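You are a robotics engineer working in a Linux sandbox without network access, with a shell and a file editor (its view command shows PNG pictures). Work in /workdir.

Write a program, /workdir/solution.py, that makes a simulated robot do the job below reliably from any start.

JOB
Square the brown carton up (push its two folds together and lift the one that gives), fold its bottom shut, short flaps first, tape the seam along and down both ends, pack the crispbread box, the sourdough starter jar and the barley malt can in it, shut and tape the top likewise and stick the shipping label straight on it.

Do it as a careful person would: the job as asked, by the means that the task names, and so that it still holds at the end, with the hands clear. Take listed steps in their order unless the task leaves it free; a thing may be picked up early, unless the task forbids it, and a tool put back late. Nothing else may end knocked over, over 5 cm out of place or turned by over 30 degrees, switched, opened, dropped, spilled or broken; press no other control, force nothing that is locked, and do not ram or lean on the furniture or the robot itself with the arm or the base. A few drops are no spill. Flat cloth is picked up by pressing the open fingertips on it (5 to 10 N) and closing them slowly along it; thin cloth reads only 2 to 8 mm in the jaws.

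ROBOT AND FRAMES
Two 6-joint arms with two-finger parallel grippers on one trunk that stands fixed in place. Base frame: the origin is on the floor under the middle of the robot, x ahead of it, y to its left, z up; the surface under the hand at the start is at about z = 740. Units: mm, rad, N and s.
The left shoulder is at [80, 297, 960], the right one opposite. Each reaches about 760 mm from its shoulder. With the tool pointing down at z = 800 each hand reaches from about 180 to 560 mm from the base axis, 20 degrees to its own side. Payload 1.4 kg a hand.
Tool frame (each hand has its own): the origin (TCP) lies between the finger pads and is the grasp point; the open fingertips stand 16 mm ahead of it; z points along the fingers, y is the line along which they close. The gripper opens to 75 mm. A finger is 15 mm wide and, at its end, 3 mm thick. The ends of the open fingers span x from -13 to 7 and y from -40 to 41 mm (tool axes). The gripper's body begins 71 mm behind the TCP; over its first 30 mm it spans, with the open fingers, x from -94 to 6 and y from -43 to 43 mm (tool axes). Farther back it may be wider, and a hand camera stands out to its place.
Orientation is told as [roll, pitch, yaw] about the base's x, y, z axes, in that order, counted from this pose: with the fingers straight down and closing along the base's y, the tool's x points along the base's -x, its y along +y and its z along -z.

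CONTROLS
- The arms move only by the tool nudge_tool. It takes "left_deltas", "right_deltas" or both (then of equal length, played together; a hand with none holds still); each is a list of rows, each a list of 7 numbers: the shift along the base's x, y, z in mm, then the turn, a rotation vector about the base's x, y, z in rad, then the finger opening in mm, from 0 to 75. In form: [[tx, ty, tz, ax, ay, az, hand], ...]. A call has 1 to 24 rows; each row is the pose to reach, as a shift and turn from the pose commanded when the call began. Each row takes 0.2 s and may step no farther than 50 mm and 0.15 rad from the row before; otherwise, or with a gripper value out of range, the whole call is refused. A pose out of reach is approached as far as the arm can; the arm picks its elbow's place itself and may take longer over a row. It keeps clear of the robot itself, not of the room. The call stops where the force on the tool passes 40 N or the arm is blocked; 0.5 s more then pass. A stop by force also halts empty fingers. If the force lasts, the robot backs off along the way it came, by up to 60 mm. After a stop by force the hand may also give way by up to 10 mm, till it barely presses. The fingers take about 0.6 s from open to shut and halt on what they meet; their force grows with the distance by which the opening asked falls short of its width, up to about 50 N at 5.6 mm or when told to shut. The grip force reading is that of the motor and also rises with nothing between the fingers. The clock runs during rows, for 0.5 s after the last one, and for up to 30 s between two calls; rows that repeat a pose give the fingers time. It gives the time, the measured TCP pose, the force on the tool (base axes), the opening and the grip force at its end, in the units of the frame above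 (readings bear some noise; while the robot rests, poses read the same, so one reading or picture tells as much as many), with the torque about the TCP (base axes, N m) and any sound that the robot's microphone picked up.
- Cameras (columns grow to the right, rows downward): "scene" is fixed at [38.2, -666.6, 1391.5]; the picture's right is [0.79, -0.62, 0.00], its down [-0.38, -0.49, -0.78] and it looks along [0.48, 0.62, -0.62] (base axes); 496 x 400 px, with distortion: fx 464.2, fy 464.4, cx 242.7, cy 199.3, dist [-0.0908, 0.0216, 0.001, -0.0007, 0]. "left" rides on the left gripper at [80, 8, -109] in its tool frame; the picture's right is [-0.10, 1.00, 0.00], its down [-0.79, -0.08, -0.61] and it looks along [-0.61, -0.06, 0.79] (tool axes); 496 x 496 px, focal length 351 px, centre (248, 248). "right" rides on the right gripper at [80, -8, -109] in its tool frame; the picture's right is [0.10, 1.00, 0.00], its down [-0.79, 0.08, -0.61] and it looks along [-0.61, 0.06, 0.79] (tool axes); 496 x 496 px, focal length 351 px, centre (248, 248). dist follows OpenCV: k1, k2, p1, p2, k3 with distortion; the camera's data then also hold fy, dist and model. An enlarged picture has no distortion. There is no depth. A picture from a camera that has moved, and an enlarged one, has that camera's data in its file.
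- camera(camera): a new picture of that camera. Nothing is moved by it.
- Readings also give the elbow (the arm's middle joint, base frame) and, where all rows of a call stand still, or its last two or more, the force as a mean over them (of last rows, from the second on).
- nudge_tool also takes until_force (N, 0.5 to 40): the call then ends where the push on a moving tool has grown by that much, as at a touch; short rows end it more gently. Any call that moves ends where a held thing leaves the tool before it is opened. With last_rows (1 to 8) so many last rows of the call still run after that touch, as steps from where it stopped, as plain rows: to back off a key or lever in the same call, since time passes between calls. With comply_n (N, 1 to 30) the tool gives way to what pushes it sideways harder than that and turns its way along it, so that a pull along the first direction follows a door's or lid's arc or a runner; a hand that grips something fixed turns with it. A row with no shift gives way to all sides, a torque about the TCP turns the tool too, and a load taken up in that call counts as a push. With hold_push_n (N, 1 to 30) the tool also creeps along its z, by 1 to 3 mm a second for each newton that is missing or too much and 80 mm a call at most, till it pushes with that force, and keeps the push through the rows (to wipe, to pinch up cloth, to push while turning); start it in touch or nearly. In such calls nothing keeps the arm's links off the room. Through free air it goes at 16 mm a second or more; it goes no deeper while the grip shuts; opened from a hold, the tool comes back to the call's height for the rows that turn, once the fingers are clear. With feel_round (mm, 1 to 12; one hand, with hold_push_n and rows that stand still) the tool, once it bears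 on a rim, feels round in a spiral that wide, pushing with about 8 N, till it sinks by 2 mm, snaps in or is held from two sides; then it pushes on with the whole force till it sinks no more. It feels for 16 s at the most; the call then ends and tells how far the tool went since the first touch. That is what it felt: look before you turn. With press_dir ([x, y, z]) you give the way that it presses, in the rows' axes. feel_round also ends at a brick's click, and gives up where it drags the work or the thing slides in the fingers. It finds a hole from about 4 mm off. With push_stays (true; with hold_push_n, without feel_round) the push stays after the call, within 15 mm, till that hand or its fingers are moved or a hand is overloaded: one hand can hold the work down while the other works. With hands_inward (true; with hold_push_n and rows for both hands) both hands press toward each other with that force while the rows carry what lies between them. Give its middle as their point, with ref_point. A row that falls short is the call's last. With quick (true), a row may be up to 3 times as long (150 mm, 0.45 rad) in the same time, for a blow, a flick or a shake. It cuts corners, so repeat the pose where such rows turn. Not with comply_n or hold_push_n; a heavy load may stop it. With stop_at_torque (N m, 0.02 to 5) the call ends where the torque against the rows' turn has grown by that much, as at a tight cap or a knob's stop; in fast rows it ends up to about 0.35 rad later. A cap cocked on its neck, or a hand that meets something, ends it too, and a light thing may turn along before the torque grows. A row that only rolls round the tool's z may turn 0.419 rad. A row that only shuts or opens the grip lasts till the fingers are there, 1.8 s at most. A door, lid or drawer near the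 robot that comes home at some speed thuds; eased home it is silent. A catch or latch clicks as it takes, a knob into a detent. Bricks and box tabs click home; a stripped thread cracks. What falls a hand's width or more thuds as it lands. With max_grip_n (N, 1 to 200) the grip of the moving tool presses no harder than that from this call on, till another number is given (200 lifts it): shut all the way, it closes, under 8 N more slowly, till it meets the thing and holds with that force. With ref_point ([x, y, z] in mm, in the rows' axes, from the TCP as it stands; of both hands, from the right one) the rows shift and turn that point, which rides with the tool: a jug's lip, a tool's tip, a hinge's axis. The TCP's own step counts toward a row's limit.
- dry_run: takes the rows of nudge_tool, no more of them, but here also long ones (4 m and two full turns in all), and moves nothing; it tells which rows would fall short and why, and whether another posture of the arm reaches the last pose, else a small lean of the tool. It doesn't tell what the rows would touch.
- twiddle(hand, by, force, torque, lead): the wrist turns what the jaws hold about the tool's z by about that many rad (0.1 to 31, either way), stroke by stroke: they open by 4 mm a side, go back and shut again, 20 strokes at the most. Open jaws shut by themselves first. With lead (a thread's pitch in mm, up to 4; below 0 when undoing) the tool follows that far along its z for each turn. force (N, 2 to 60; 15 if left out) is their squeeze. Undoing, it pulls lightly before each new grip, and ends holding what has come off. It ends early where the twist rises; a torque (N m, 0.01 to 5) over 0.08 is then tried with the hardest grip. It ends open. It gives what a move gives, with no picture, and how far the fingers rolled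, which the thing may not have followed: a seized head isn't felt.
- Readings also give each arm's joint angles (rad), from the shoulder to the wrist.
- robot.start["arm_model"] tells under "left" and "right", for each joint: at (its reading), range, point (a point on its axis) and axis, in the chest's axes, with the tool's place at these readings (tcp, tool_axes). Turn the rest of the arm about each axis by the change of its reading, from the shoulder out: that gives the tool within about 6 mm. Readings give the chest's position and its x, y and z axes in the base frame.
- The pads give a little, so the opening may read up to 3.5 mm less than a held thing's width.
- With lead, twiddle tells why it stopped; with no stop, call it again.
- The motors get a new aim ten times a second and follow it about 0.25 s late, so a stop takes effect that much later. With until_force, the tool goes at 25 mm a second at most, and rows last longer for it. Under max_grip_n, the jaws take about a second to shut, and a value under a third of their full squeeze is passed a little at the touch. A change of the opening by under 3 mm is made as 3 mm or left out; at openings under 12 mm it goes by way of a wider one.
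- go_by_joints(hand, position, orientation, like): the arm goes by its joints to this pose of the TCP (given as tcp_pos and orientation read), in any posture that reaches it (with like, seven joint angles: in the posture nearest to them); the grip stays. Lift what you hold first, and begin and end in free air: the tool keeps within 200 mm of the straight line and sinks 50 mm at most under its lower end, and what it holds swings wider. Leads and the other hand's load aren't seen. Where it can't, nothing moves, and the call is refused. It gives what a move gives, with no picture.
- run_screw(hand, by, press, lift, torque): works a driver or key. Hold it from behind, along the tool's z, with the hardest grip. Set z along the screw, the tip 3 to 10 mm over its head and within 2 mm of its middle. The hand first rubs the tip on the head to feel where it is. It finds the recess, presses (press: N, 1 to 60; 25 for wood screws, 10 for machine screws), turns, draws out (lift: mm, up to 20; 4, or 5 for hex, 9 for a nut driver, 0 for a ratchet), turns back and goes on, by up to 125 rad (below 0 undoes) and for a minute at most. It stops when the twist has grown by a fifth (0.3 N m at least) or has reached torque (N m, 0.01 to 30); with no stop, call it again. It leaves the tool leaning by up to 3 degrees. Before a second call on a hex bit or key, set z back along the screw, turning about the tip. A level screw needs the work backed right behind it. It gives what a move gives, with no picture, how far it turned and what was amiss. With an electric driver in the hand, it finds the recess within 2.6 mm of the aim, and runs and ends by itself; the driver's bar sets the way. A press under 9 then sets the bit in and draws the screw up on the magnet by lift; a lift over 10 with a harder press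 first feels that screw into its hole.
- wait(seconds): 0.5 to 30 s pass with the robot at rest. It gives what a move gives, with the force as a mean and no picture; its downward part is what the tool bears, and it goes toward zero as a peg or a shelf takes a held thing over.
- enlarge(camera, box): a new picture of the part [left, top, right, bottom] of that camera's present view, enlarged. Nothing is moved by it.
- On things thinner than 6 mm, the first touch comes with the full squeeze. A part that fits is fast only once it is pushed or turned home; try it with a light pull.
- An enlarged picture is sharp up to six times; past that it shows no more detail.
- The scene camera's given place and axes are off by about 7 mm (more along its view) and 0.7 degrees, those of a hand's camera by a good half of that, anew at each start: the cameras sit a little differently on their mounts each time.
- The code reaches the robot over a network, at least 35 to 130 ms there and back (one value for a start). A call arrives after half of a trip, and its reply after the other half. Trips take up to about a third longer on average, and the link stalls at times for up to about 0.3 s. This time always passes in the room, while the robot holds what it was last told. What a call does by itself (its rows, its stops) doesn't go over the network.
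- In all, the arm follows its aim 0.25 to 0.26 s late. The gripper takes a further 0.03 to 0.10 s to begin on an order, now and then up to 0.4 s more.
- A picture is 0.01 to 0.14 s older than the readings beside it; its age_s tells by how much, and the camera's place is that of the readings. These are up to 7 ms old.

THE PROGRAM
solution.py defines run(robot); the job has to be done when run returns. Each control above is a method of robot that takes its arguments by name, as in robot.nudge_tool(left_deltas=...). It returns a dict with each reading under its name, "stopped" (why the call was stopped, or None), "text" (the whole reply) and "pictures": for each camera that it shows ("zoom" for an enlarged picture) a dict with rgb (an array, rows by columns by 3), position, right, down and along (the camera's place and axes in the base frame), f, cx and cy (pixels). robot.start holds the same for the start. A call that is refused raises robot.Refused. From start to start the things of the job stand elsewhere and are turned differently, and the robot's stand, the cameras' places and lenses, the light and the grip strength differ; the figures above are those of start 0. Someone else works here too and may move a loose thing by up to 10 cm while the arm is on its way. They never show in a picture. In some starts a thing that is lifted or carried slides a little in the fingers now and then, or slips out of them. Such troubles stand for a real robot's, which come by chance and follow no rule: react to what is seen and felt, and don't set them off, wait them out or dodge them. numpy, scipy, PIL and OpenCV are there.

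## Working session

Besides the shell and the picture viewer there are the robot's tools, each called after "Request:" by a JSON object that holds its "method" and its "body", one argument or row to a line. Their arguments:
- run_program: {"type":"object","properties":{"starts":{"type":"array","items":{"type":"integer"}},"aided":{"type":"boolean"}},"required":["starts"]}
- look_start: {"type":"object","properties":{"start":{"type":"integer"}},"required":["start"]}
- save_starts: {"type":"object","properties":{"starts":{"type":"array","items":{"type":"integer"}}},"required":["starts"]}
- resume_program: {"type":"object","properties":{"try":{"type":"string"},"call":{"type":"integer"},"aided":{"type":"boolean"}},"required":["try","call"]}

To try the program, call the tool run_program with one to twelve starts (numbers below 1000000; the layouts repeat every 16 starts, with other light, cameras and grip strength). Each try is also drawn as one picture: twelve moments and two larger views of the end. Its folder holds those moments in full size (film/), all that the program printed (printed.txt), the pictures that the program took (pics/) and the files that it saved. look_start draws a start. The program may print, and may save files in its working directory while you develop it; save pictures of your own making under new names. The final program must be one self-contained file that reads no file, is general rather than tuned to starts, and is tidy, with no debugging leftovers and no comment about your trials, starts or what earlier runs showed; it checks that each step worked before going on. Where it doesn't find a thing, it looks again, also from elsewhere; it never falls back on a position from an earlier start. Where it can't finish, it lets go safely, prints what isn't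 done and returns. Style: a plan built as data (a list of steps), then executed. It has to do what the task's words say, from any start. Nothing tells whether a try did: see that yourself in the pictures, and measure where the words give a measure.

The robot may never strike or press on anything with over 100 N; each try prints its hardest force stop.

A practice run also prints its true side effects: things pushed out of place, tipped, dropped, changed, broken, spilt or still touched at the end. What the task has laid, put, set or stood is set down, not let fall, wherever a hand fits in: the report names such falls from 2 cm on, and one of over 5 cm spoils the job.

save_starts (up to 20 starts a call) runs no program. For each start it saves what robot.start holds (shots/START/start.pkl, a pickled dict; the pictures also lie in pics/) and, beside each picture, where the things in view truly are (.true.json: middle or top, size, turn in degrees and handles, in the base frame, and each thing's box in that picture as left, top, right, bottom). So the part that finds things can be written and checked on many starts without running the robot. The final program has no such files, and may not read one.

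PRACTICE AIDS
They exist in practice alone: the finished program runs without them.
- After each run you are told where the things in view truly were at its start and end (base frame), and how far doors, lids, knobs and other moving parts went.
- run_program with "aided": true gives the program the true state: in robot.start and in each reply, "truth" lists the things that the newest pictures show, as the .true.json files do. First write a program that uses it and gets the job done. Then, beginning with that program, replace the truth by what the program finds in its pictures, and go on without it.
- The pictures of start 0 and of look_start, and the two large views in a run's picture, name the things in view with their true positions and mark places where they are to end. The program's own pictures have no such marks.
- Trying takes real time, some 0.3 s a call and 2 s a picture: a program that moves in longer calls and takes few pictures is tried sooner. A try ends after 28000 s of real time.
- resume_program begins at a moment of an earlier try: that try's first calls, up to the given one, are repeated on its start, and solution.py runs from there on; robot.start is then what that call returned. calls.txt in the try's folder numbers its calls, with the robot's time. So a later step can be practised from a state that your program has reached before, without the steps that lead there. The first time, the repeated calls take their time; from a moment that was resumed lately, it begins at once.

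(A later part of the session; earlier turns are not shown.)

```bash
cd /workdir; cat src/60_goods.py src/70_carton.py
```

```text
# ---------------------------------------------------------------- taking and setting down

HOVER = 45.0


def backed_off(pose, distance=HOVER):
    return pose.shifted(-distance * pose.R[:, 2])


def hand_for(thing):
    return 'left' if thing.pose.p[1] > 0 else 'right'


def grips_on(thing, leans):
    """Tool poses, in the thing's axes, that take it by its top."""
    yaws, shifts = (range(0, 360, 20), (0,)) if thing.round_one else ((0, 180), (0, -22))
    return [Pose(shift * heading(yaw) + (thing.high[2] - 20) * Z, down(yaw, lean))
            for lean in leans for yaw in yaws for shift in shifts]


def grip_ease(bench, hand, thing, grip):
    pose = thing.pose * grip
    return bench.ease([{hand: Way(pose, 75)}, {hand: Way(backed_off(pose), 75)}], without=[thing.name])


def take(bench, hand, thing, grip, gap=75.0):
    """Closes the hand on a thing, after a last look from just above it."""
    arms = bench.arms
    for _ in range(4):
        bench.go({hand: Way(backed_off(thing.pose * grip), gap)})
        seen = bench.look(thing, [hand])
        moved, thing = (seen.pose * grip).gap_to(backed_off(arms.aim(hand), -HOVER)), seen
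        if moved[0] < 12 and moved[1] < 0.15:
            break
    else:
        raise Trouble(f'the {thing.name} does not stay put')
    if grip_ease(bench, hand, thing, grip) < -8 and thing.name != GUN.name:
        raise Trouble(f'there is no room for the fingers at the {thing.name}')
    pose = thing.pose * grip
    arms.run({hand: Way(backed_off(pose, HOVER - 12), pace=12)}, {hand: Way(pose, pace=10, rest=1)})
    arms.settle(hand)
    arms.grip(hand, 0, max_grip_n=thing.squeeze)
    if abs(arms.opening(hand) + 1.5 - thing.width) > 7:
        raise Trouble(f'the fingers have missed the {thing.name}')
    bench.hold(hand, thing, arms.pose(hand).inv() * thing.pose)


def set_down(bench, hand, pose, gap=75.0, rise=30.0):
    """Lowers what the hand holds from just above that pose, opens the fingers and draws them back."""
    arms, thing = bench.arms, bench.held[hand]
    tool = pose * thing.pose.inv()
    arms.run({hand: Way(tool.shifted(rise / 3 * Z), pace=12)})
    arms.settle(hand)
    arms.run({hand: Way(tool, force=-(1.5 + thing.weight) * Z, at=thing.pose.p, pace=4, rest=2)})
    bench.release(hand, pose)
    arms.run({hand: Way(tool, gap, rest=3)}, letting_go=True)
    arms.run({hand: Way(backed_off(tool, HOVER + 10), pace=15)})


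def move_aside(bench, thing, spot):
    hand = hand_for(thing)
    goals = [lying(*level(spot, thing.pose.p[2]), yaw)
             for yaw in (range(0, 360, 40) if thing.round_one else bearing(spot - FOOT[hand]) + vec(0, 180))]
    grips = sorted(grips_on(thing, (5, 20)), key=lambda grip: -min(25.0, grip_ease(bench, hand, thing, grip)))[:8]
    grip, goal = max(itertools.product(grips, goals), key=lambda pair: min(
        grip_ease(bench, hand, thing, pair[0]), grip_ease(bench, hand, thing.moved(pair[1]), pair[0]), 25.0)
        - 3 * pair[1].gap_to(thing.pose)[1])
    take(bench, hand, thing, grip)
    bench.lift(hand, 22)
    bench.go({hand: goal.shifted(22 * Z) * bench.held[hand].pose.inv()}, pace=25)
    set_down(bench, hand, goal)
    bench.look(bench.things[thing.name], [hand])


def clear_place(bench):
    """Chooses where to square the carton up, and moves the goods out of the way of that work."""
    def rehearsal(site):
        stages, carton, track = [], bench.carton, [bench.carton]
        while not lies_ready(carton, site):
            moves, cartons = flat_shift(carton, site)
            stages, carton, track = stages + moves, cartons[-1], track + cartons
        return stages + squaring(carton), track

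    def merit(site):
        stages, track = rehearsal(site)
        rim = np.vstack([carton.footprint() for carton in track[3:]] + [level(site, TABLE + 5)])
        free = [off_block(rim, 0, *bench.things[name].block()) for name in (GUN.name, FEEDER.name)]
        free.append(bench.ease(stages, without=['carton'] + [good.name for good in GOODS]) + 10)
        return min(*free, 20.0) - 0.02 * abs(site[1] + 30)

    bench.flat_site = max((bench.site + y * Y for y in range(-110, 51, 20)), key=merit)
    stages, track = rehearsal(bench.flat_site)
    stages.append({'right': Way(bench.gun_home * GUN_GRIP['right'], 50)})
    balls = np.vstack([np.column_stack([way.pose(on_tool[:, :3]), on_tool[:, 3]]) for stage in stages
                       for hand, way in stage.items() for on_tool in [hand_balls(hand, 40)]])
    swept = [carton.block() for carton in track] + [block(Pose(bench.site), (-200, -220, 0), (200, 260, 200))]

    def freedom(thing, spots):
        others = [other.block() for name, other in bench.things.items() if name not in (thing.name, 'carton')]
        middles, radii = spots[:, None] + thing.balls[:, :3] @ thing.pose.R.T, thing.balls[:, 3]
        return np.min([off_balls(middles, radii, balls[:, :3], balls[:, 3])]
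                      + [off_block(middles, radii, *part) for part in swept], 0), \
            np.min([off_block(middles, radii, *part) for part in others], 0)

    for good in sorted(GOODS, key=lambda good: -abs(bench.things[good.name].pose.p[1])):
        thing = bench.things[good.name]
        hand, now = hand_for(thing), freedom(thing, thing.pose.p[None])[0][0]
        if now > 15:
            continue
        spots = np.array([(x, y, thing.pose.p[2]) for x in np.arange(bench.edge + thing.high[0] + 15, 540, 10)
                          for y in np.arange(bench.ends[0] + 25, bench.ends[1] - 20, 10) if y * SIDE[hand] > 0])
        work, neighbours = freedom(thing.moved(Pose(thing.pose.p)), spots)
        merits = np.minimum(np.minimum(work, 45), neighbours - 5) - 0.03 * np.linalg.norm(spots - thing.pose.p, axis=1)
        if work[np.argmax(merits)] > now + 10:
            move_aside(bench, thing, spots[np.argmax(merits)])


# ---------------------------------------------------------------- squaring the carton up

def leaning(hand, point, yaw, side, lean=8):
    """Tool axes that lean forward as far as it takes to reach a point with the fingertips."""
    while lean < 45 and joints_for(hand, placed(point, down(yaw, lean, side)))[1] < 0.25:
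        lean += 4
    return down(yaw, lean, side)


def lies_ready(carton, site):
    return abs(wrap(carton.pose.yaw + 90)) < 7 and norm((carton.pose.p - site)[:2]) < 18


def flat_shift(carton, site):
    """Stages in which two fingertips take the flat carton by opposite edges toward the site, and its track."""
    askew = wrap(carton.pose.yaw + 90)
    if abs(askew) <= 45:
        across, angle = -185 * X, -askew
    else:
        across = max((125.6 * Y, -125.6 * Y, 185 * X, -185 * X), key=lambda v: (carton.pose.R @ unit(v))[1])
        slant = wrap(bearing(carton.pose.R @ across) - 90)
        angle = float(np.clip(math.copysign(36, askew) - askew, -54 - slant, 54 - slant))
    toward_robot = np.cross(Z, unit(across)) * np.clip(carton.pose.p[0] - 440, 0, 38)
    there = Pose(level(site, carton.pose.p[2]), carton.pose.R)
    poses = [carton.pose, carton.pose.toward(there, 0.5), there] + [there.turned(Z, angle * k / 4) for k in range(1, 5)]

    def stage(pose, out, height, force, pace):
        ways = {}
        for hand, s in SIDE.items():
            inward = -s * pose.R @ unit(across)
            point = level(pose(s * across + toward_robot) - (2.5 + out) * inward, TABLE + 2 + height)
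            R = leaning(hand, point, 0.6 * wrap(bearing(pose.R @ across) - 90), -12 * s)
            ways[hand] = Way(placed(point, R), 0, force * inward, pace=pace)
        return ways

    return [stage(poses[0], 14, 50, 0, 30), stage(poses[0], 14, 12, 0, 15), stage(poses[0], 12, 0, 0, 5),
            *[stage(pose, 0, 0, 5, 5 if pose is poses[0] else 9) for pose in poses],
            stage(poses[-1], 10, 2, 0, 5), stage(poses[-1], 16, 60, 0, 15)], [carton.moved(pose) for pose in poses]


def approach(bench, plan):
    """Brings the hands to the first stage of a plan made for the carton, and makes sure that it is still there."""
    for _ in range(4):
        carton = bench.carton
        stages = plan(carton)
        bench.go(stages[0])
        if bench.look(carton, list(stages[0])).pose.gap_to(carton.pose)[0] < 10:
            return plan(bench.carton)
    raise Trouble('the carton does not stay put')


def lay_ready(bench):
    """Slides the flat carton to the site, with a fold toward each hand."""
    for _ in range(6):
        if lies_ready(bench.inspect(), bench.flat_site):
            return
        stages = approach(bench, lambda carton: flat_shift(carton, bench.flat_site)[0])
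        bench.arms.run(*stages[:2])
        bench.arms.settle(*HANDS)
        bench.arms.run(*stages[2:])
        bench.put(flat_shift(bench.carton, bench.flat_site)[1][-1])
    raise Trouble('the flat carton does not come round')


HOOK_GAP = 40.0
LOWER_TIP, UPPER_TIP = TIP - HOOK_GAP / 2 * Y, TIP + HOOK_GAP / 2 * Y


def squaring(carton, height=9.5):
    """Stages: the left fingertips stop one fold, the right ones push the other at that height, lift it and bend it over."""
    along, middle = heading(carton.pose.yaw), level(carton.pose.p, TABLE)
    axes = {'left': down(carton.pose.yaw + 90, 8, -30), 'right': down(carton.pose.yaw + 90, 8, 30)}

    def stop(out, above, force=0.0, pace=5):
        push = force * along - (1.5 * Z if force else 0)
        return Way(placed(middle - (186 + out) * along + above * Z, axes['left']), 0, push, pace=pace)

    def prise(out, above, force=0.0, pace=4, rest=0):
        point = middle + (185 + out) * along + (height + above) * Z
        return Way(placed(point, axes['right'], LOWER_TIP), HOOK_GAP, -force * along, LOWER_TIP, pace, rest)

    def bend(fold, push=0.0, seat=0.0, above=0.0, pace=6, rest=0):
        wall = cos(fold) * along + sin(fold) * Z
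        point = middle + 38 * along + WIDE * wall + (CARD + 2 + above) * Z
        return Way(placed(point, axes['right'], LOWER_TIP), HOOK_GAP, -push * along - seat * wall, LOWER_TIP, pace, rest)

    stages = [{'left': stop(10, 50), 'right': prise(16, 40)}, {'left': stop(8, 14, pace=15), 'right': prise(14, 10, pace=15)},
              {'left': stop(7, 7), 'right': prise(10, 0, rest=1)}, {'left': stop(2, 2), 'right': prise(3, 0)},
              {'left': stop(0, 2, 6), 'right': prise(0, 0, 6, rest=2)},
              {'left': stop(0, 2, 22), 'right': prise(0, 0, 22, rest=1)},
              {'left': stop(0, 2, 22), 'right': prise(-4, 25, 22, 3)},
              {'left': stop(0, 2, 18), 'right': prise(-11, 48, 18, 4, rest=1)}]
    stages += [{'left': stop(0, 2, push + seat * cos(fold)), 'right': bend(fold, push, seat)}
               for fold, push, seat in ((35, 6, 7), (48, 5, 6), (60, 4.5, 6), (75, 4, 6), (90, 4, 6), (102, 4, 7))]
    stages += [{'left': stop(25, 20, pace=10)}, {'left': stop(70, 90, pace=30)}, {'left': stop(90, 170, pace=30)}]
    stages += [{'right': bend(fold, 5.5, 7, rest=3 * (fold > 135))} for fold in (114, 126, 137)]
    stages += [{'right': bend(fold, 0.5, 3, pace=5)} for fold in (125, 112, 100, 88)]
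    stages += [{'right': bend(87, above=above, pace=pace)} for above, pace in ((10, 4), (50, 20))]
    return stages


def square_up(bench):
    arms, height = bench.arms, 9.5

    def span():
        return norm(arms.tip('left') - arms.pose('right')(LOWER_TIP))

    for _ in range(5):
        stages = approach(bench, lambda carton: squaring(carton, height))
        flat = bench.carton
        arms.run(*stages[1:3])
        arms.settle('right')
        arms.run(*stages[3:5])
        if span() < 362:
            height -= 2
        else:
            arms.run(stages[5])
            pushed = span()
            arms.run(*stages[6:8])
            if span() < pushed - 2:
                break
            height += 1.5
        arms.run(*stages[4:2:-1], stages[1])
    else:
        raise Trouble('the carton does not open')
    arms.run(*stages[8:])
    tube = bench.inspect(flat.posed(flat.pose.shifted(-WIDE / 2 * flat.pose.R[:, 0]), 90).doubting(fold=15))
    if abs(tube.fold - 90) > 10:
        raise Trouble('the carton is not square')


# ---------------------------------------------------------------- turning it over and round

SEAM = 32.0


def tumbling(carton, axis, angle, offset, goal):
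    """Stages that tip the carton over by that angle, away from the robot, and the carton after them.

    Closed fingertips press the two walls across `axis`, at `offset` along the carton's y, and it swings between them.
    """
    half, depth = (LONG / 2 + CARD, WIDE / 2 + CARD) if axis[0] else (WIDE / 2 + CARD, LONG / 2 + CARD)
    across = 90 + wrap(bearing(carton.pose.R @ axis) - 90, 180)
    landed = carton.posed(Pose(goal, carton.pose.turned(heading(across), angle).turned(Z, 90 - across).R))
    start, end = carton.pose(offset * Y), landed.pose(offset * Y)
    pivot = level(end - depth * X, TABLE)
    high = TABLE + norm(end - pivot) + 20

    def stage(point, line, lean, squeeze=0.0, weight=0.0, out=0.0, pace=12):
        return {hand: Way(placed(point + s * (half + out) * heading(line), down(line - 90, lean, -35 * s)), 0,
                          -s * squeeze * heading(line) - weight * Z, pace=pace) for hand, s in SIDE.items()}

    def arc(tilt):
        return pivot + turn(Y, -tilt) @ (end - pivot)

    stages = [stage(start + 15 * Z, across, 42, out=32), stage(start, across, 42, out=12), stage(start, across, 42, 5, pace=4)]
    if angle == 90:
        stages += [stage(start + 50 * Z, across, 30, 5), stage(level(start, high), across, 8, 5)]
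    else:
        stages += [stage(level(start, high), across, 42, 5), stage(level(arc(25), high), 90, 42, 5)]
    stages += [stage(level(arc(25), high), 90, -6, squeeze) for squeeze in (5, 3.5)]
    stages += [stage(arc(tilt) + tilt / 4 * Z, 90, -6, 4.5, 1.5 * (tilt == 0), pace=6) for tilt in (25, 16, 8, 0)]
    return stages + [stage(end, 90, -6, out=8, pace=4), stage(end + 5 * Z, 90, -6, out=35)], landed


def tumble(bench, axis, angle, offset):
    """Tips the carton over in the air and sets it down on the table."""
    goal = level(vec(max(455.0, bench.edge + (100 if axis[0] else 135)), 0), TABLE)
    stages = approach(bench, lambda carton: tumbling(carton, axis, angle, offset, goal)[0])
    bench.arms.run(*stages[1:])
    bench.inspect(tumbling(bench.carton, axis, angle, offset, goal)[1].doubting(fold=5))


def swivelling(carton, goal, hand, wall, shift, yaw, lean):
    """Stages in which a hand takes a standing long flap by its edge and slides the carton to the goal pose."""
    hinge = carton.hinge(carton.upper_end, wall)
    grip = Pose(hinge((-CARD / 2, shift, FLAP - 12)), down(bearing(hinge.R[:, 1]) + yaw, lean))
    poses = [carton.pose.toward(goal, share) * carton.pose.inv() * grip for share in (0.25, 0.5, 0.75, 1)]
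    ways = [Way(backed_off(grip), 50), Way(grip, 50, pace=12, rest=1), Way(grip, 0, rest=3)]
    ways += [Way(pose.shifted(2 * Z), 0, pace=12) for pose in poses]
    return [{hand: way} for way in ways + [Way(poses[-1], 0, rest=1), Way(poses[-1], 50, rest=2), Way(backed_off(poses[-1]), 50)]]


def swivel(bench, seam):
    """Brings the standing carton to the site, with its long walls on the bearing `seam`."""
    arms = bench.arms

    def goal(carton):
        return Pose(level(bench.site + 40 * cos(seam) * Y, carton.pose.p[2]),
                    turn(Z, wrap(seam - carton.pose.yaw, 180)) @ carton.pose.R)

    for _ in range(4):
        carton = bench.carton
        shift, angle = carton.pose.gap_to(goal(carton))
        if shift < 20 and angle < 0.09:
            return
        hand, *hold = max(itertools.product(HANDS, (0, 2), (-70, -35, 0, 35, 70), (0, 180), (15, 28, 42)), key=lambda choice: min(
            40.0, bench.ease(swivelling(carton, goal(carton), *choice), ['carton'])) - 0.03 * abs(choice[2]))
        bench.go({OTHER[hand]: HOME[OTHER[hand]]})
        stages = approach(bench, lambda carton: swivelling(carton, goal(carton), hand, *hold))
        arms.run(*stages[1:], letting_go=True, max_grip_n=25)
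        bench.inspect(bench.carton.moved(goal(bench.carton)).doubting(fold=5))
    raise Trouble('the carton does not come round')
```

```bash
cd /workdir; cat src/75_flaps.py src/80_tape.py src/90_plan.py
```

```text
# ---------------------------------------------------------------- folding the flaps

# How far a flap is folded in, how far from its hinge it is pushed, and how hard.
LONG_FOLD = ((3, 66, 3), (15, 65, 5.5), (30, 63, 6), (45, 60, 6.5), (60, 56, 7.5), (75, 52, 9), (91, 50, 13))
SHORT_FOLD = ((10, 58, 3), (30, 57, 4), (50, 56, 5), (70, 55, 5.5), (90, 55, 6), (107, 55, 6.5))
LONG_REST, SHORT_REST = 49.0, 95.0


def on_flap(hinge, R, fold, radius, force=0.0, out=0.0, gap=0, local=TIP, pace=8, rest=0):
    """The Way that has a fingertip on the outside of a flap, or `out` from it."""
    outward = vec(-cos(fold), 0, sin(fold))
    point = hinge(radius * vec(sin(fold), 0, cos(fold)) + (CARD + 2.5 + out) * outward)
    return Way(placed(point, R, local), gap, -force * hinge.R @ outward, local, pace, rest)


def pinching(carton, wall, yaw):
    """Ways in which one finger folds a short flap in, the jaws press it back against its wall, and they leave it."""
    hinge = carton.hinge(carton.upper_end, wall)
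    yaw += wrap(bearing(hinge.R[:, 1]) - yaw, 180)
    hinge, R = hinge.shifted(-25 * heading(yaw)), down(yaw, 10)
    inner = np.sign(R[:, 1] @ hinge.R[:, 0]) * Y

    def way(fold, radius=55, force=0.0, gap=62, lean=10, **more):
        return on_flap(hinge, down(yaw, lean), fold, radius, force, gap=gap, local=TIP + (gap / 2 + 1.5) * inner, **more)

    folding = [way(0, 100, out=20, lean=20), way(0, 60, out=12, pace=15)] + [way(*station) for station in SHORT_FOLD]
    pressing = [way(124, force=7), way(140, force=4, gap=50), way(155, force=2, gap=38), way(167, gap=26),
                Way(placed(hinge((2, 0, -52)), R), 0, pace=8, rest=3)]
    leaving = [way(167, gap=26, rest=1), way(155, gap=38), way(140, gap=50), way(124), way(100), way(90, out=90, lean=20, pace=25)]
    return folding, pressing, leaving


def together(**ways):
    """Stages out of a list of Ways for each hand."""
    return [dict(zip(ways, stage)) for stage in zip(*ways.values())]


def with_flaps(carton, angle, walls):
    twin = carton.posed()
    twin.flaps[carton.upper_end, list(walls)] = angle
    return twin


def fold_short_flaps(bench):
    """Both hands crease the short flaps so far that they stay down."""
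    arms = bench.arms

    def stages(carton, part):
        return together(**{hand: pinching(carton, carton.facing(s * Y), 0)[part] for hand, s in SIDE.items()})

    arms.run(*approach(bench, lambda carton: stages(carton, 0))[1:])
    arms.run(*stages(bench.carton, 1), letting_go=True, max_grip_n=20)
    print('pinched', [arms.opening(hand) for hand in HANDS])
    arms.run(*stages(bench.carton, 2), letting_go=True)
    bench.inspect(with_flaps(bench.carton, SHORT_REST, (1, 3)).doubting(fold=5))


def on_long_flap(carton, hand, fold, radius, force=0.0, side=None, **more):
    """The Way that has a closed fingertip on the long flap of the hand's own side."""
    hinge = carton.hinge(carton.upper_end, carton.facing(SIDE[hand] * heading(SEAM + 90)))
    side = np.interp(fold, (45, 90), (8, 25)) if side is None else side
    return on_flap(hinge, down(SEAM, 27, -SIDE[hand] * side), fold, radius, force, **more)


def long_folding(carton, hand):
    """Ways that fold that flap down."""
    return [on_long_flap(carton, hand, 0, 75, out=25), on_long_flap(carton, hand, 0, 66, out=8, pace=12),
            *[on_long_flap(carton, hand, *station) for station in LONG_FOLD]]


def fold_second_long_flap(bench):
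    """The right fingertip keeps its flap and the carton down while the left one folds; then both leave."""
    carton = bench.carton
    pushes = long_folding(carton, 'left')
    pin = on_long_flap(carton, 'right', 91, 50, 16)
    pins = [Way(pin.pose, 0, pin.force - 0.5 * level(push.force, 0)) for push in pushes]
    bench.arms.run(*together(left=pushes, right=pins)[1:])
    bench.arms.run(*[{hand: on_long_flap(carton, hand, fold, radius, force, 25, out=out) for hand in HANDS}
                     for fold, radius, force, out in ((88, 50, 6, 0), (70, 50, 3, 0), (55, 52, 0, 0), (45, 55, 0, 10), (35, 65, 0, 40))])
    carton = with_flaps(carton, LONG_REST, (0, 2))
    bench.inspect(carton.doubting(fold=3, flaps=[(carton.upper_end, wall) for wall in (0, 2)]))


def fold_long_flaps(bench):
    """One after the other; for the first, the left fingertip backs the carton low on its own flap."""
    def stages(carton):
        stops = [on_long_flap(carton, 'left', 0, 75, 0, 33, out=25), on_long_flap(carton, 'left', 0, 30, 0, 33, out=8, pace=12)]
        stops += [on_long_flap(carton, 'left', 2, 30, force * cos(fold), 33) for fold, _, force in LONG_FOLD]
        return together(left=stops, right=long_folding(carton, 'right'))

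    bench.arms.run(*approach(bench, stages)[1:], {'left': on_long_flap(bench.carton, 'left', 0, 35, 0, 33, out=12)})
    fold_second_long_flap(bench)


# ---------------------------------------------------------------- the tape gun

GUN_GRIP = {'right': Pose((-105, HANDLE_Y, 2), tool_axes(vec(sin(35), 0, -cos(35)), -X)),
            'left': Pose((-50, HANDLE_Y, 0), tool_axes(vec(sin(10), 0, cos(10)), X))}
HANDOVER = placed(vec(420, -140, 1110), turn(Y, 45) @ turn(X, 90), vec(-75, HANDLE_Y, 0))


def hand_over(bench, giver):
    """The other hand takes the gun by its handle from the opposite side."""
    arms, taker = bench.arms, OTHER[giver]
    bench.go({giver: HANDOVER * bench.held[giver].pose.inv()}, pace=25)
    bench.go({taker: Way(backed_off(HANDOVER * GUN_GRIP[taker], 70), 60)})
    gun = bench.look_in_hand(giver, HANDS)
    grip = arms.pose(giver) * gun.pose * GUN_GRIP[taker]
    arms.run({taker: Way(backed_off(grip, 35), pace=15)}, {taker: Way(grip, pace=10, rest=1)})
    arms.settle(taker)
    arms.grip(taker, 0, max_grip_n=GUN.squeeze)
    if abs(arms.opening(taker) + 1.5 - GUN.width) > 7:
        arms.grip(taker, 60)
        arms.run({taker: Way(backed_off(grip, 70), pace=15)})
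        raise Trouble('the fingers have missed the tape gun')
    bench.hold(taker, gun, arms.pose(taker).inv() * arms.pose(giver) * gun.pose)
    bench.release(giver)
    arms.run({taker: Way(grip, rest=2), giver: Way(arms.aim(giver), 60)}, letting_go=True)
    arms.run({giver: Way(backed_off(arms.aim(giver), 70), pace=15)})
    bench.look_in_hand(taker, HANDS)


def fetch_gun(bench):
    """The right hand picks the gun up and gives it to the left one."""
    bench.go({'left': HOME['left']})
    take(bench, 'right', bench.things[GUN.name], GUN_GRIP['right'], 60)
    bench.lift('right', 25)
    bench.look_in_hand('right', ['right'])
    hand_over(bench, 'right')


def put_gun_back(bench):
    hand_over(bench, 'left')
    bench.go({'left': HOME['left']})
    bench.go({'right': bench.gun_home.shifted(30 * Z) * bench.held['right'].pose.inv()}, pace=25)
    bench.go({'right': bench.gun_home.shifted(30 * Z) * bench.look_in_hand('right', ['right']).pose.inv()})
    set_down(bench, 'right', bench.gun_home, 60)
    bench.look(bench.things[GUN.name], ['right'])


# ---------------------------------------------------------------- the plan

PLAN = [
    ('find the things', survey, {}),
    ('clear a place for the carton', clear_place, {}),
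    ('lay the carton ready', lay_ready, {}),
    ('square the carton up', square_up, {}),
    ('stand it bottom up', tumble, dict(axis=X, angle=90, offset=-38)),
    ('fold the short bottom flaps', fold_short_flaps, {}),
    ('turn it for the tape gun', swivel, dict(seam=SEAM)),
    ('fold the long bottom flaps', fold_long_flaps, {}),
    ('fetch the tape gun', fetch_gun, {}),
    ('put the tape gun back', put_gun_back, {}),
]
```

```bash
cd /workdir; cat src/30_vision.py; sed -i '/for k, v in Bench(Dev.robot).__dict__/d' dev/tail.py; dev/build
```

```text
# ---------------------------------------------------------------- pictures

FINGER = np.vstack([box_corners((-12, -2, 15), (7, 6, 19)), box_corners((-30, -2, -56), (8, 25, -50)),
                    box_corners((-82, -2, -71), (8, 30, -66))])


def ramp(values, none, full):
    return np.clip((values - none) / (full - none), 0, 1)


def sample(image, uv, outside=0.0):
    """Values of a picture at places (..., 2)."""
    flat = (uv.reshape(-1, 2) - 0.5).astype(np.float32)
    flat = np.pad(flat, ((0, 256 - len(flat) % 256), (0, 0))).reshape(-1, 256, 2)
    values = cv2.remap(image, flat, None, cv2.INTER_LINEAR, borderValue=outside)
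    return values.reshape(-1, *image.shape[2:])[:uv.size // 2].reshape(uv.shape[:-1] + image.shape[2:])


class View:
    """A picture, with the state of the arms when it was taken."""

    def __init__(self, arms, camera, picture, whites):
        self.camera = camera
        self.rgb = cv2.GaussianBlur(np.asarray(picture['rgb'], np.float32), (0, 0), 0.7) + 4
        self.size = vec(*self.rgb.shape[1::-1])
        self.focal, self.centre = picture['f'], vec(picture['cx'], picture['cy'])
        left, _, right = np.linalg.svd(np.column_stack([picture[k] for k in ('right', 'down', 'along')]))
        self.told = Pose(picture['position'], left @ right)
        self.joints = {hand: arms.bent_joints(hand) for hand in HANDS}
        self.gaps = {hand: arms.opening(hand) for hand in HANDS}
        self.shake = np.zeros(6) + 1e-6
        if camera in HANDS:
            self.told = arms.reading(camera).inv() * self.told
            self.shake = vec(0.7, 0.7, 0.7, 0.002, 0.002, 0.002) * (1 + norm(arms.goal[camera].force) / 3)
        self.whites, self.maps, self.brightness = whites, {}, None
        self.add_white(self.eye(arms.errors))

    def add_white(self, eye):
        """The table's colour, where enough of it shows, goes to this camera's list."""
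        spots = np.array([(x, y, TABLE) for x in range(330, 640, 8) for y in range(-420, 420, 8)])
        colours = sample(self.rgb, self.pixels(eye, spots)[0], math.nan)
        colours = colours[np.isfinite(colours[:, 0]) & (colours[:, 1] > 70)]
        if len(colours) > 150:
            blue = colours[:, 2]
            white = np.median(colours[(blue >= np.percentile(blue, 65)) & (blue <= np.percentile(blue, 90))], 0)
            if white[0] < 1.55 * white[2]:
                self.whites.setdefault(self.camera, []).append(white)
                self.brightness = white[1]

    def eye(self, errors):
        """The camera's true pose."""
        own = errors[ERROR_SLOT[self.camera]]
        if self.camera == 'scene':
            return displaced(self.told, own)
        return true_tool(self.camera, self.joints[self.camera], errors) * displaced(self.told, own[12:])

    def eye_by_errors(self, errors):
        """How the camera shifts and turns with each unknown error."""
        change = np.zeros((6, len(errors)))
        if self.camera == 'scene':
            change[:, ERROR_SLOT['scene']] = np.eye(6)
        else:
            q = self.joints[self.camera] + errors[ERROR_SLOT[self.camera]][:6]
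            place, by_foot = footing(self.camera, errors).inv()(self.eye(errors).p), np.eye(6)
            by_foot[:3, 3:] = -skew(place - FOOT[self.camera])
            change[:, ERROR_SLOT[self.camera]] = np.hstack(
                [jacobian(self.camera, q, place), by_foot, np.kron(np.eye(2), tool_at(self.camera, q).R)])
        return change

    def pixels(self, eye, points):
        seen = eye.inv()(points)
        return self.centre + self.focal * seen[..., :2] / np.maximum(seen[..., 2:], 1.0), seen[..., 2]

    def colour(self, kind):
        """For each pixel, how much it looks like that kind of surface (0 to 1)."""
        if not self.maps:
            white = np.median(self.whites.get(self.camera, [vec(205, 192, 174)]), 0)
            white = white * (self.brightness or white[1]) / white[1]
            red, green, blue = np.moveaxis(np.log(self.rgb / white).astype(np.float32), 2, 0)
            u, v, light = red - green, green - blue, np.exp(green)
            warm, off = (0.48 * u + 0.875 * v) / 0.33, np.abs(0.875 * u - 0.48 * v)
            plain = ramp(np.hypot(u, v), 0.24, 0.14)
            self.maps = {
                'card': ramp(warm, 0.15, 0.9) * ramp(off, 0.25, 0.15) * ramp(light, 0.08, 0.16),
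                'orange': ramp(warm, 0.7, 1.9) * ramp(off, 0.4, 0.25),
                'red': ramp(u - 0.5 * v, 0.12, 0.65),
                'green': ramp(-u, 0.06, 0.33) * ramp(v, -0.08, 0.0),
                'blue': ramp(-v - 0.3 * u, 0.12, 0.4),
                'dark': plain * ramp(light, 0.7, 0.45),
                'pale': ramp(light, 0.45, 0.85) * ramp(np.hypot(u, v), 0.26, 0.12),
                'light': light}
        return self.maps[kind]

    def hidden(self, errors, depth):
        """1 where the robot may stand in front of something at that depth."""
        eye, mask = self.eye(errors), np.zeros(self.rgb.shape[:2], np.float32)
        for hand in HANDS:
            if hand == self.camera:
                mask[int(0.73 * len(mask)):] = 1
                for side in (1, -1):
                    finger = (FINGER + self.gaps[hand] / 2 * Y) * (1, side, 1)
                    uv = self.pixels(eye, true_tool(hand, self.joints[hand], errors)(finger))[0]
                    cv2.fillConvexPoly(mask, cv2.convexHull(uv.astype(np.int32)), 1.0)
            else:
                q = self.joints[hand] + errors[ERROR_SLOT[hand]][:6]
                middles, radii = arm_balls(hand, q, hand_balls(hand, self.gaps[hand]))
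                for uv, far, radius in zip(*self.pixels(eye, footing(hand, errors)(middles)), radii):
                    if radius < far < depth + 100:
                        cv2.circle(mask, tuple(int(k) for k in uv), int(self.focal * (radius + 3) / far), 1.0, -1)
        return mask


class Outline:
    """Spots along the outline of convex parts in a view: each lies on the edge between two corners.

    A 'blank' part only hides the outline of others; a 'pale' one is drawn on top of them.
    """

    def __init__(self, view, eye, parts, spacing):
        corners = np.vstack([corners for _, corners in parts])
        uv, depth = view.pixels(eye, corners)
        cover = np.zeros(view.rgb.shape[:2], np.float32)
        spots, first = [np.zeros((0, 6))], 0
        for number, (_, own) in enumerate(parts):
            index, first = np.arange(first, first + len(own)), first + len(own)
            if depth[index].min() < 20:
                continue
            ring = index[cv2.convexHull(uv[index].astype(np.float32), returnPoints=False)[:, 0]]
            cv2.fillConvexPoly(cover, np.round(16 * (uv[ring] - 0.5)).astype(np.int32), 1.0, shift=4)
            sides = uv[np.roll(ring, -1)] - uv[ring]
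            lengths = np.linalg.norm(sides, axis=1) + 1e-9
            along = np.arange(spacing / 2, lengths.sum(), spacing)
            side = np.searchsorted(np.cumsum(lengths), along)
            share = 1 - (np.cumsum(lengths)[side] - along) / lengths[side]
            outward = sides[side, ::-1] * (1, -1) / lengths[side, None]
            spots.append(np.column_stack([ring[side], np.roll(ring, -1)[side], share, outward, 0 * side + number]))
        spots = np.vstack(spots)
        start, end, share = spots[:, 0].astype(int), spots[:, 1].astype(int), spots[:, 2]
        self.uv = uv[start] + share[:, None] * (uv[end] - uv[start])
        kinds = np.array([kind for kind, _ in parts])[spots[:, 5].astype(int)]
        covered = np.maximum(*(sample(cover, self.uv + k * spots[:, 3:5]) for k in (2.0, 4.0)))
        keep = ((covered < 0.3) | (kinds == 'pale')) & (kinds != 'blank')
        share = share * depth[start] / (share * depth[start] + (1 - share) * depth[end])
        self.start, self.end, self.share, self.uv = start[keep], end[keep], share[keep, None], self.uv[keep]
        self.outward, self.kinds, self.depth = spots[keep, 3:5], kinds[keep], float(np.mean(depth))

    def points(self, corners):
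        return corners[self.start] + self.share * (corners[self.end] - corners[self.start])

    def measure(self, view, hidden, reach):
        """Where the colour ends along each spot's normal: the pixel, whether it was found, whether it could be."""
        width = max(6, int(reach))
        offsets = np.arange(-2 * math.ceil(reach) - width, 2 * math.ceil(reach) + width + 1) / 2
        places = self.uv[:, None] + offsets[:, None] * self.outward[:, None]
        profile = np.zeros(places.shape[:2])
        for kind in set(self.kinds):
            profile[self.kinds == kind] = sample(view.colour(kind), places[self.kinds == kind])
        sums = [np.cumsum(values, 1) for values in (profile, sample(hidden, places, 1.0))]
        inner, outer = sums[0][:, width:-width] - sums[0][:, :-2 * width], sums[0][:, 2 * width:] - sums[0][:, width:-width]
        blind = sums[1][:, 2 * width:] - sums[1][:, :-2 * width] > 0.5
        middles = offsets[width:-width] + 0.25
        step = (inner - outer) / width
        best = np.argmax(np.where(blind, -1, step) - 0.15 * np.abs(middles) / reach, 1)
        rows, at = np.arange(len(best)), np.clip(best, 1, len(middles) - 2)
        before, here, after = (step[rows, at + k] for k in (-1, 0, 1))
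        found = (here > 0.4) & ~blind[rows, at] & (at == best)
        fine = np.clip(0.25 * (after - before) / np.maximum(2 * here - before - after, 1e-3), -0.5, 0.5)
        return self.uv + (middles[at] + fine)[:, None] * self.outward, found, ~blind[:, len(middles) // 2] | found


class Eyes:
    """Finds things by their outlines, and learns the arms' and cameras' errors while it does."""

    def __init__(self, arms):
        self.arms = arms
        self.scene = {k: v for k, v in arms.robot.start['pictures']['scene'].items() if k != 'rgb'}
        self.frame = arms.robot.start['pictures']['scene']['rgb'].shape[1::-1]
        self.whites = {}

    def hand_view(self, hand):
        return View(self.arms, hand, self.arms.call('camera', camera=hand)['pictures'][hand], self.whites)

    def scene_view(self, point, width):
        """The scene camera's view of a patch that wide round a point."""
        seen = [np.dot(point - vec(*self.scene['position']), self.scene[k]) for k in ('right', 'down', 'along')]
        size = np.minimum(self.scene['f'] * width / seen[2], self.frame)
        middle = vec(self.scene['cx'], self.scene['cy']) + self.scene['f'] * vec(*seen[:2]) / seen[2]
        corner = np.clip(middle - size / 2, 0, self.frame - size)
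        reply = self.arms.call('enlarge', camera='scene', box=[int(k) for k in (*corner, *(corner + size))])
        return View(self.arms, 'scene', reply['pictures']['zoom'], self.whites)

    def patches(self, thing, views, taken):
        """The thing moved to the places where most of its colour shows, outside the taken blocks."""
        kind, corners = thing.parts()[0]
        grid = np.array([[(x, y, corners[:, 2].mean()) for y in range(-620, 621, 10)] for x in range(220, 860, 10)])
        shade = np.nan_to_num(self.shade(views, grid, kind))
        for other in taken:
            shade *= off_block(grid[..., None, :], 0, *other) > 10
        shade = cv2.GaussianBlur(shade, (0, 0), min(6.0, thing.girth / 120))
        for _ in range(3):
            place = grid[np.unravel_index(np.argmax(shade), shade.shape)]
            shade[np.linalg.norm(grid - place, axis=-1) < 90] = 0
            yield thing.moved(Pose(level(place, thing.pose.p[2]), thing.pose.R))

    def search(self, thing, views, span, turns, step):
        """The thing shifted over the table and turned to where its outline fits best."""
        ticks = np.arange(-span, span + 1, step)
        shifts = np.array([(x, y, 0.0) for x in ticks for y in ticks])
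        scores = np.zeros((len(turns), len(shifts)))
        for view in views:
            eye, soft = view.eye(self.arms.errors), {}
            depth = float(view.pixels(eye, thing.pose.p)[1])
            if depth < 60:
                continue
            width = max(2.0, 0.8 * step * view.focal / depth)
            shown = 1 - view.hidden(self.arms.errors, depth)
            for row, angle in zip(scores, turns):
                parts = thing.moved(thing.pose.turned(Z, angle)).parts()
                outline = Outline(view, eye, parts, max(width, thing.girth / 70 * view.focal / depth))
                uv = view.pixels(eye, shifts[:, None] + outline.points(np.vstack([c for _, c in parts])))[0]
                for kind in set(outline.kinds):
                    if kind not in soft:
                        soft[kind] = cv2.GaussianBlur((view.colour(kind) - 0.5) * shown, (0, 0), width / 2)
                    own = outline.kinds == kind
                    inner, outer = (sample(soft[kind], uv[:, own] + k * width * outline.outward[own]) for k in (-1, 1))
                    row += np.minimum(inner, -outer).clip(-0.15, None).sum(1) / len(own)
        angle, shift = np.unravel_index(np.argmax(scores), scores.shape)
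        return thing.moved(thing.pose.turned(Z, turns[angle]).shifted(shifts[shift]))

    def fit(self, thing, views, reaches=(12, 8, 5, 3, 2), learn=True):
        """The thing as it fits the views best, or None where too little of its outline is borne out."""
        own, known = len(thing.spread), len(self.arms.errors)
        x = np.zeros(own + known + 6 * len(views))
        prior = np.diag(np.concatenate([thing.spread, np.ones(known)] + [view.shake for view in views]) ** -2.0)
        prior[own:own + known, own:own + known] = np.linalg.inv(self.arms.doubt)
        hidden = {}

        def corners_at(values):
            return np.vstack([corners for _, corners in thing.varied(values).parts()])

        for reach in reaches:
            errors, corners = self.arms.errors + x[own:own + known], corners_at(x[:own])
            parts = thing.varied(x[:own]).parts()
            by_own = np.stack([(corners_at(x[:own] + 0.01 * e) - corners) / 0.01 for e in np.eye(own)], -1)
            sights, could = [], 0
            for number, view in enumerate(views):
                slot = slice(own + known + 6 * number, own + known + 6 * number + 6)
                eye = view.eye(errors)
                eye = Pose(eye.p + x[slot][:3], from_rotvec(x[slot][3:]) @ eye.R)
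                outline = Outline(view, eye, parts, 5.0)
                if not len(outline.uv) or outline.depth < 60:
                    continue
                if number not in hidden:
                    hidden[number] = view.hidden(errors, outline.depth)
                scale = view.focal / outline.depth
                pixels, found, visible = outline.measure(view, hidden[number], max(2.0, reach * scale))
                points = outline.points(corners)
                uv, depth = view.pixels(eye, points)
                slant = np.sum((uv - view.centre) * outline.outward, 1) / view.focal
                pull = np.column_stack([outline.outward, -slant]) @ eye.R.T * (view.focal / depth[:, None])
                by_eye = np.hstack([-pull, np.cross(pull, points - eye.p)])
                rows = np.zeros((len(uv), len(x)))
                moves = by_own[outline.start] + outline.share[..., None] * (by_own[outline.end] - by_own[outline.start])
                rows[:, :own] = np.einsum('nk,nkp->np', pull, moves)
                rows[:, own:own + known], rows[:, slot] = by_eye @ view.eye_by_errors(errors), by_eye
                noise = max(0.7, 0.6 * scale, reach * scale / 4)
                sights.append(np.column_stack([rows, np.sum((pixels - uv) * outline.outward, 1)])[found] / noise)
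                could += visible.sum()
            sights = np.vstack(sights + [np.zeros((0, len(x) + 1))])
            rows, misses, change = sights[:, :-1], sights[:, -1], np.zeros(len(x))
            for softness in (9, 4, 2, 1.5, 1.5):
                weights = 0.15 / (1 + (misses - rows @ change) ** 2 / softness)
                knowledge = prior + rows.T @ (weights[:, None] * rows)
                change = np.linalg.solve(knowledge, rows.T @ (weights * misses) - prior @ x)
            x += change
        borne_out = np.sum(np.abs(misses - rows @ change) < 2.5)
        doubt = np.linalg.inv(knowledge)
        fitted = thing.varied(x[:own])
        fitted.match, fitted.doubt = borne_out / max(could, 1), np.sqrt(np.diag(doubt)[:own])
        if borne_out < 20 or fitted.match < thing.least_match:
            return None
        if learn:
            self.arms.errors = self.arms.errors + x[own:own + known]
            self.arms.doubt = doubt[own:own + known, own:own + known] + np.diag((0.01 * ERROR_SIZE) ** 2)
        return fitted

    def shade(self, views, points, kind):
        """How much each point looks like that kind of surface, as a mean over the views that show it."""
        total, count = np.zeros(points.shape[:-1]), np.zeros(points.shape[:-1])
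        for view in views:
            eye = view.eye(self.arms.errors)
            uv, depth = view.pixels(eye, points)
            shown = (depth > 60) & (sample(view.hidden(self.arms.errors, depth.mean()), uv, 1.0) < 0.5)
            total, count = total + shown * sample(view.colour(kind), uv), count + shown
        return np.where(count > 0, total / np.maximum(count, 1), math.nan)
1878 lines
```

Request:
{"method": "resume_program", "body": {
  "try": "051_start4",
  "call": 135,
  "aided": true
}}

```text
start 4: the program ran to its end; ended at 268 s after 21 calls; force stops 0; side effects: pk gun is still touched; pk gun does not stay where it was left; picture: runs/053_start4/film.png
truly, at the start (base frame, mm): crispbread box middle [374.0, 374.0, 773.0], turned -178.0 degrees; brown carton inside top [400.0, 75.0, 818.0], turned -90.0 degrees; sourdough starter jar middle [333.0, -216.0, 776.0], turned -179.0 degrees; barley malt can middle [304.0, -420.0, 775.0], turned 76.0 degrees; shipping label middle [520.0, 345.0, 815.0], turned -90.0 degrees; brown carton back bottom flap middle [356.0, -75.0, 751.0], turned to 0.0 degrees (shut 90.0, open 0.0); brown carton front bottom flap middle [356.0, 75.0, 742.0], turned to 0.0 degrees (shut 90.0, open 0.0); brown carton back wall middle [445.0, -75.0, 751.0], turned to 178.0 degrees (shut 90.0, open 0.0); brown carton left bottom flap middle [360.0, 110.0, 748.0], turned to 0.0 degrees (shut 90.0, open 0.0); brown carton left wall middle [445.0, 110.0, 748.0], turned to 2.0 degrees (shut 90.0, open 0.0); brown carton back top flap middle [534.0, -75.0, 751.0], turned to 0.0 degrees (shut 90.0, open 0.0); brown carton left top flap middle [530.0, 110.0, 748.0], turned to 0.0 degrees (shut 90.0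, open 0.0); brown carton front top flap middle [534.0, 75.0, 742.0], turned to 0.0 degrees (shut 90.0, open 0.0); label feeder middle [546.0, 345.0, 777.0], turned -90.0 degrees; bakery door lever middle [139.0, 586.0, 1021.0], turned to -0.0 degrees (shut 0.0, open 40.0)
truly, at the end (base frame, mm): brown carton middle [414.0, 101.0, 866.0], turned -150.0 degrees; crispbread box middle [374.0, 374.0, 773.0], turned -178.0 degrees; sourdough starter jar middle [304.0, -312.0, 776.0], turned -179.0 degrees; barley malt can middle [304.0, -420.0, 775.0], turned 76.0 degrees; shipping label middle [520.0, 345.0, 815.0], turned -90.0 degrees; red tape gun middle [474.0, -133.0, 1036.0], turned 3.0 degrees; brown carton back bottom flap middle [470.0, -9.0, 940.0], turned to 53.1 degrees (shut 90.0, open 0.0); brown carton right bottom flap middle [386.0, -6.0, 913.0], turned to 90.7 degrees (shut 90.0, open 0.0); brown carton back wall middle [485.0, -36.0, 866.0], turned to 92.6 degrees (shut 90.0, open 0.0); brown carton right wall middle [353.0, -24.0, 866.0], turned to 87.4 degrees (shut 90.0, open 0.0); brown carton front bottom flap middle [428.0, 76.0, 943.0], turned to 47.5 degrees (shut 90.0, open 0.0); brown carton back top flap middle [485.0, -35.0, 778.0], turned to 0.8 degrees (shut 90.0, open 0.0); brown carton front top flap middle [414.0, 100.0, 778.0], turned to 1.1 degrees (shut 90.0, open 0.0); brown carton left top flap middle [545.0, 88.0, 782.0], turned to 1.2 degrees (shut 90.0, open 0.0)
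truly, parts that move: brown carton back bottom flap turns from 90 (shut) to 0 (open) degrees: 0 at the start, 0 to 53.1 on the way, 53.1 at the end; brown carton front bottom flap turns from 90 (shut) to 0 (open) degrees: 0 at the start, 0 to 47.5 on the way, 47.5 at the end; brown carton back wall turns from 90 (shut) to 0 (open) degrees: 178 at the start, 92.6 to 178 on the way, 92.6 at the end; brown carton left bottom flap turns from 90 (shut) to 0 (open) degrees: 0 at the start, 0 to 90.7 on the way, 90.7 at the end; brown carton left wall turns from 90 (shut) to 0 (open) degrees: 2 at the start, 2 to 87.4 on the way, 87.4 at the end; brown carton back top flap turns from 90 (shut) to 0 (open) degrees: 0 at the start, 0 to 0.8 on the way, 0.8 at the end; brown carton left top flap turns from 90 (shut) to 0 (open) degrees: 0 at the start, 0 to 1.2 on the way, 1.2 at the end; brown carton front top flap turns from 90 (shut) to 0 (open) degrees: 0 at the start, 0 to 1.1 on the way, 1.1 at the end
```

```bash
cd /workdir; dev/l; python3 dev/mont.py last d=film c=4 s=0.8
```

```text
#### 053_start4
== step 8 after call 135 clock 226.7 real 0 fetch the tape gun
[137]  r tip=[387.2 -76.1 1001.9] e=[-3.8 -4.5 -8.9] eR=[-0.7 1.0 0.1] F=[0.5 0.0 -0.7] gap=60.0
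[140] see tape gun [590.7 -338.0 769.0] yaw 9.9 | err [1.7 -2.0 0.0] yaw 10.0 tilt 0 m=0.59 moved 2
[141]  r tip=[501.9 -372.9 759.8] e=[-0.0 -0.9 0.2] eR=[0.1 0.1 -0.1] F=[-4.5 -0.9 1.9] gap=60.0
[142]  r tip=[502.4 -372.7 760.0] e=[0.5 -0.7 0.4] eR=[0.2 -0.0 -0.2] F=[-5.4 -0.2 3.0] gap=21.9
[143]  r tip=[503.6 -373.1 785.8] e=[1.6 -1.0 1.0] eR=[-0.0 -0.6 -0.1] F=[-0.3 -1.1 -7.5] gap=21.9
[144] in right tape gun [589.6 -339.7 789.5] yaw 9.8 | err [-0.4 -2.7 -4.5] yaw 10.0 tilt 0 my tilt 2.3 grip at [-102.3 -18.3 3.4] change [5.6 0.0 3.4] [-0.0 2.8 0.0] m=0.75 doubt [1.6 2.0 0.3] gap 21.9
[147]  l tip=[235.3 323.7 949.7] e=[-3.3 -0.3 0.5] eR=[-0.4 0.3 -0.4] F=[3.4 -0.2 0.8] gap=59.7
[151] in right tape gun [485.3 -139.5 1073.7] yaw 0.6 | err [2.3 0.5 0.7] yaw -2.0 tilt 89 my tilt 90.5 grip at [-103.8 -18.3 2.9] change [-1.3 0.0 0.8] [0.0 0.2 -0.0] m=0.63 doubt [1.7 1.3 0.3] gap 21.9
[152]  l tip=[437.3 -155.5 1093.7] e=[0.4 0.6 -2.0] eR=[0.0 0.2 0.6] F=[-4.7 4.8 -2.0] gap=59.7
[153]  l tip=[434.4 -157.8 1098.1] e=[-2.0 -1.7 2.4] eR=[-0.3 -0.5 -0.9] F=[-5.2 4.8 -2.3] gap=59.7
[154]  l tip=[436.1 -156.8 1095.8] e=[-0.6 -0.7 0.1] eR=[0.0 0.4 0.0] F=[0.0 1.1 1.2] gap=59.7
[155]  l tip=[436.7 -156.7 1095.4] e=[-0.1 -0.6 -0.2] eR=[0.0 0.5 0.3] F=[-0.7 1.0 3.5] gap=21.9
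  [156] >> stopped in row 4 (left hand): the arm was blocked; the commanded pose is now the measured one
[156]  l tip=[431.3 -152.1 1060.5] e=[0.0 0.0 0.0] eR=[0.0 0.0 0.0] F=[-0.3 0.0 -0.2] gap=21.9
[156]  r tip=[398.7 -129.0 1135.0] e=[0.0 0.0 0.0] eR=[0.0 0.0 0.0] F=[0.1 0.2 -1.4] gap=60.0
Traceback (most recent call last):
  File "solution.py", line 1871, in dev_plan
    try: plan[k][1](bench, **plan[k][2])
         ~~~~~~~~~~^^^^^^^^^^^^^^^^^^^^^
  File "solution.py", line 1708, in fetch_gun
    hand_over(bench, 'right')
    ~~~~~~~~~^^^^^^^^^^^^^^^^
  File "solution.py", line 1697, in hand_over
    arms.run({taker: Way(grip, rest=2), giver: Way(arms.aim(giver), 60)}, letting_go=True)
    ~~~~~~~~^^^^^^^^^^^^^^^^^^^^^^^^^^^^^^^^^^^^^^^^^^^^^^^^^^^^^^^^^^^^^^^^^^^^^^^^^^^^^^
  File "solution.py", line 1851, in run_stages
    try: _run(self, *stages, **k)
         ~~~~^^^^^^^^^^^^^^^^^^^^
  File "solution.py", line 443, in run
    raise Trouble(reply['stopped'].split(';')[0])
<run_path>.Trouble: stopped in row 4 (left hand): the arm was blocked

/workdir/runs/053_start4 12 (2048, 960)
```

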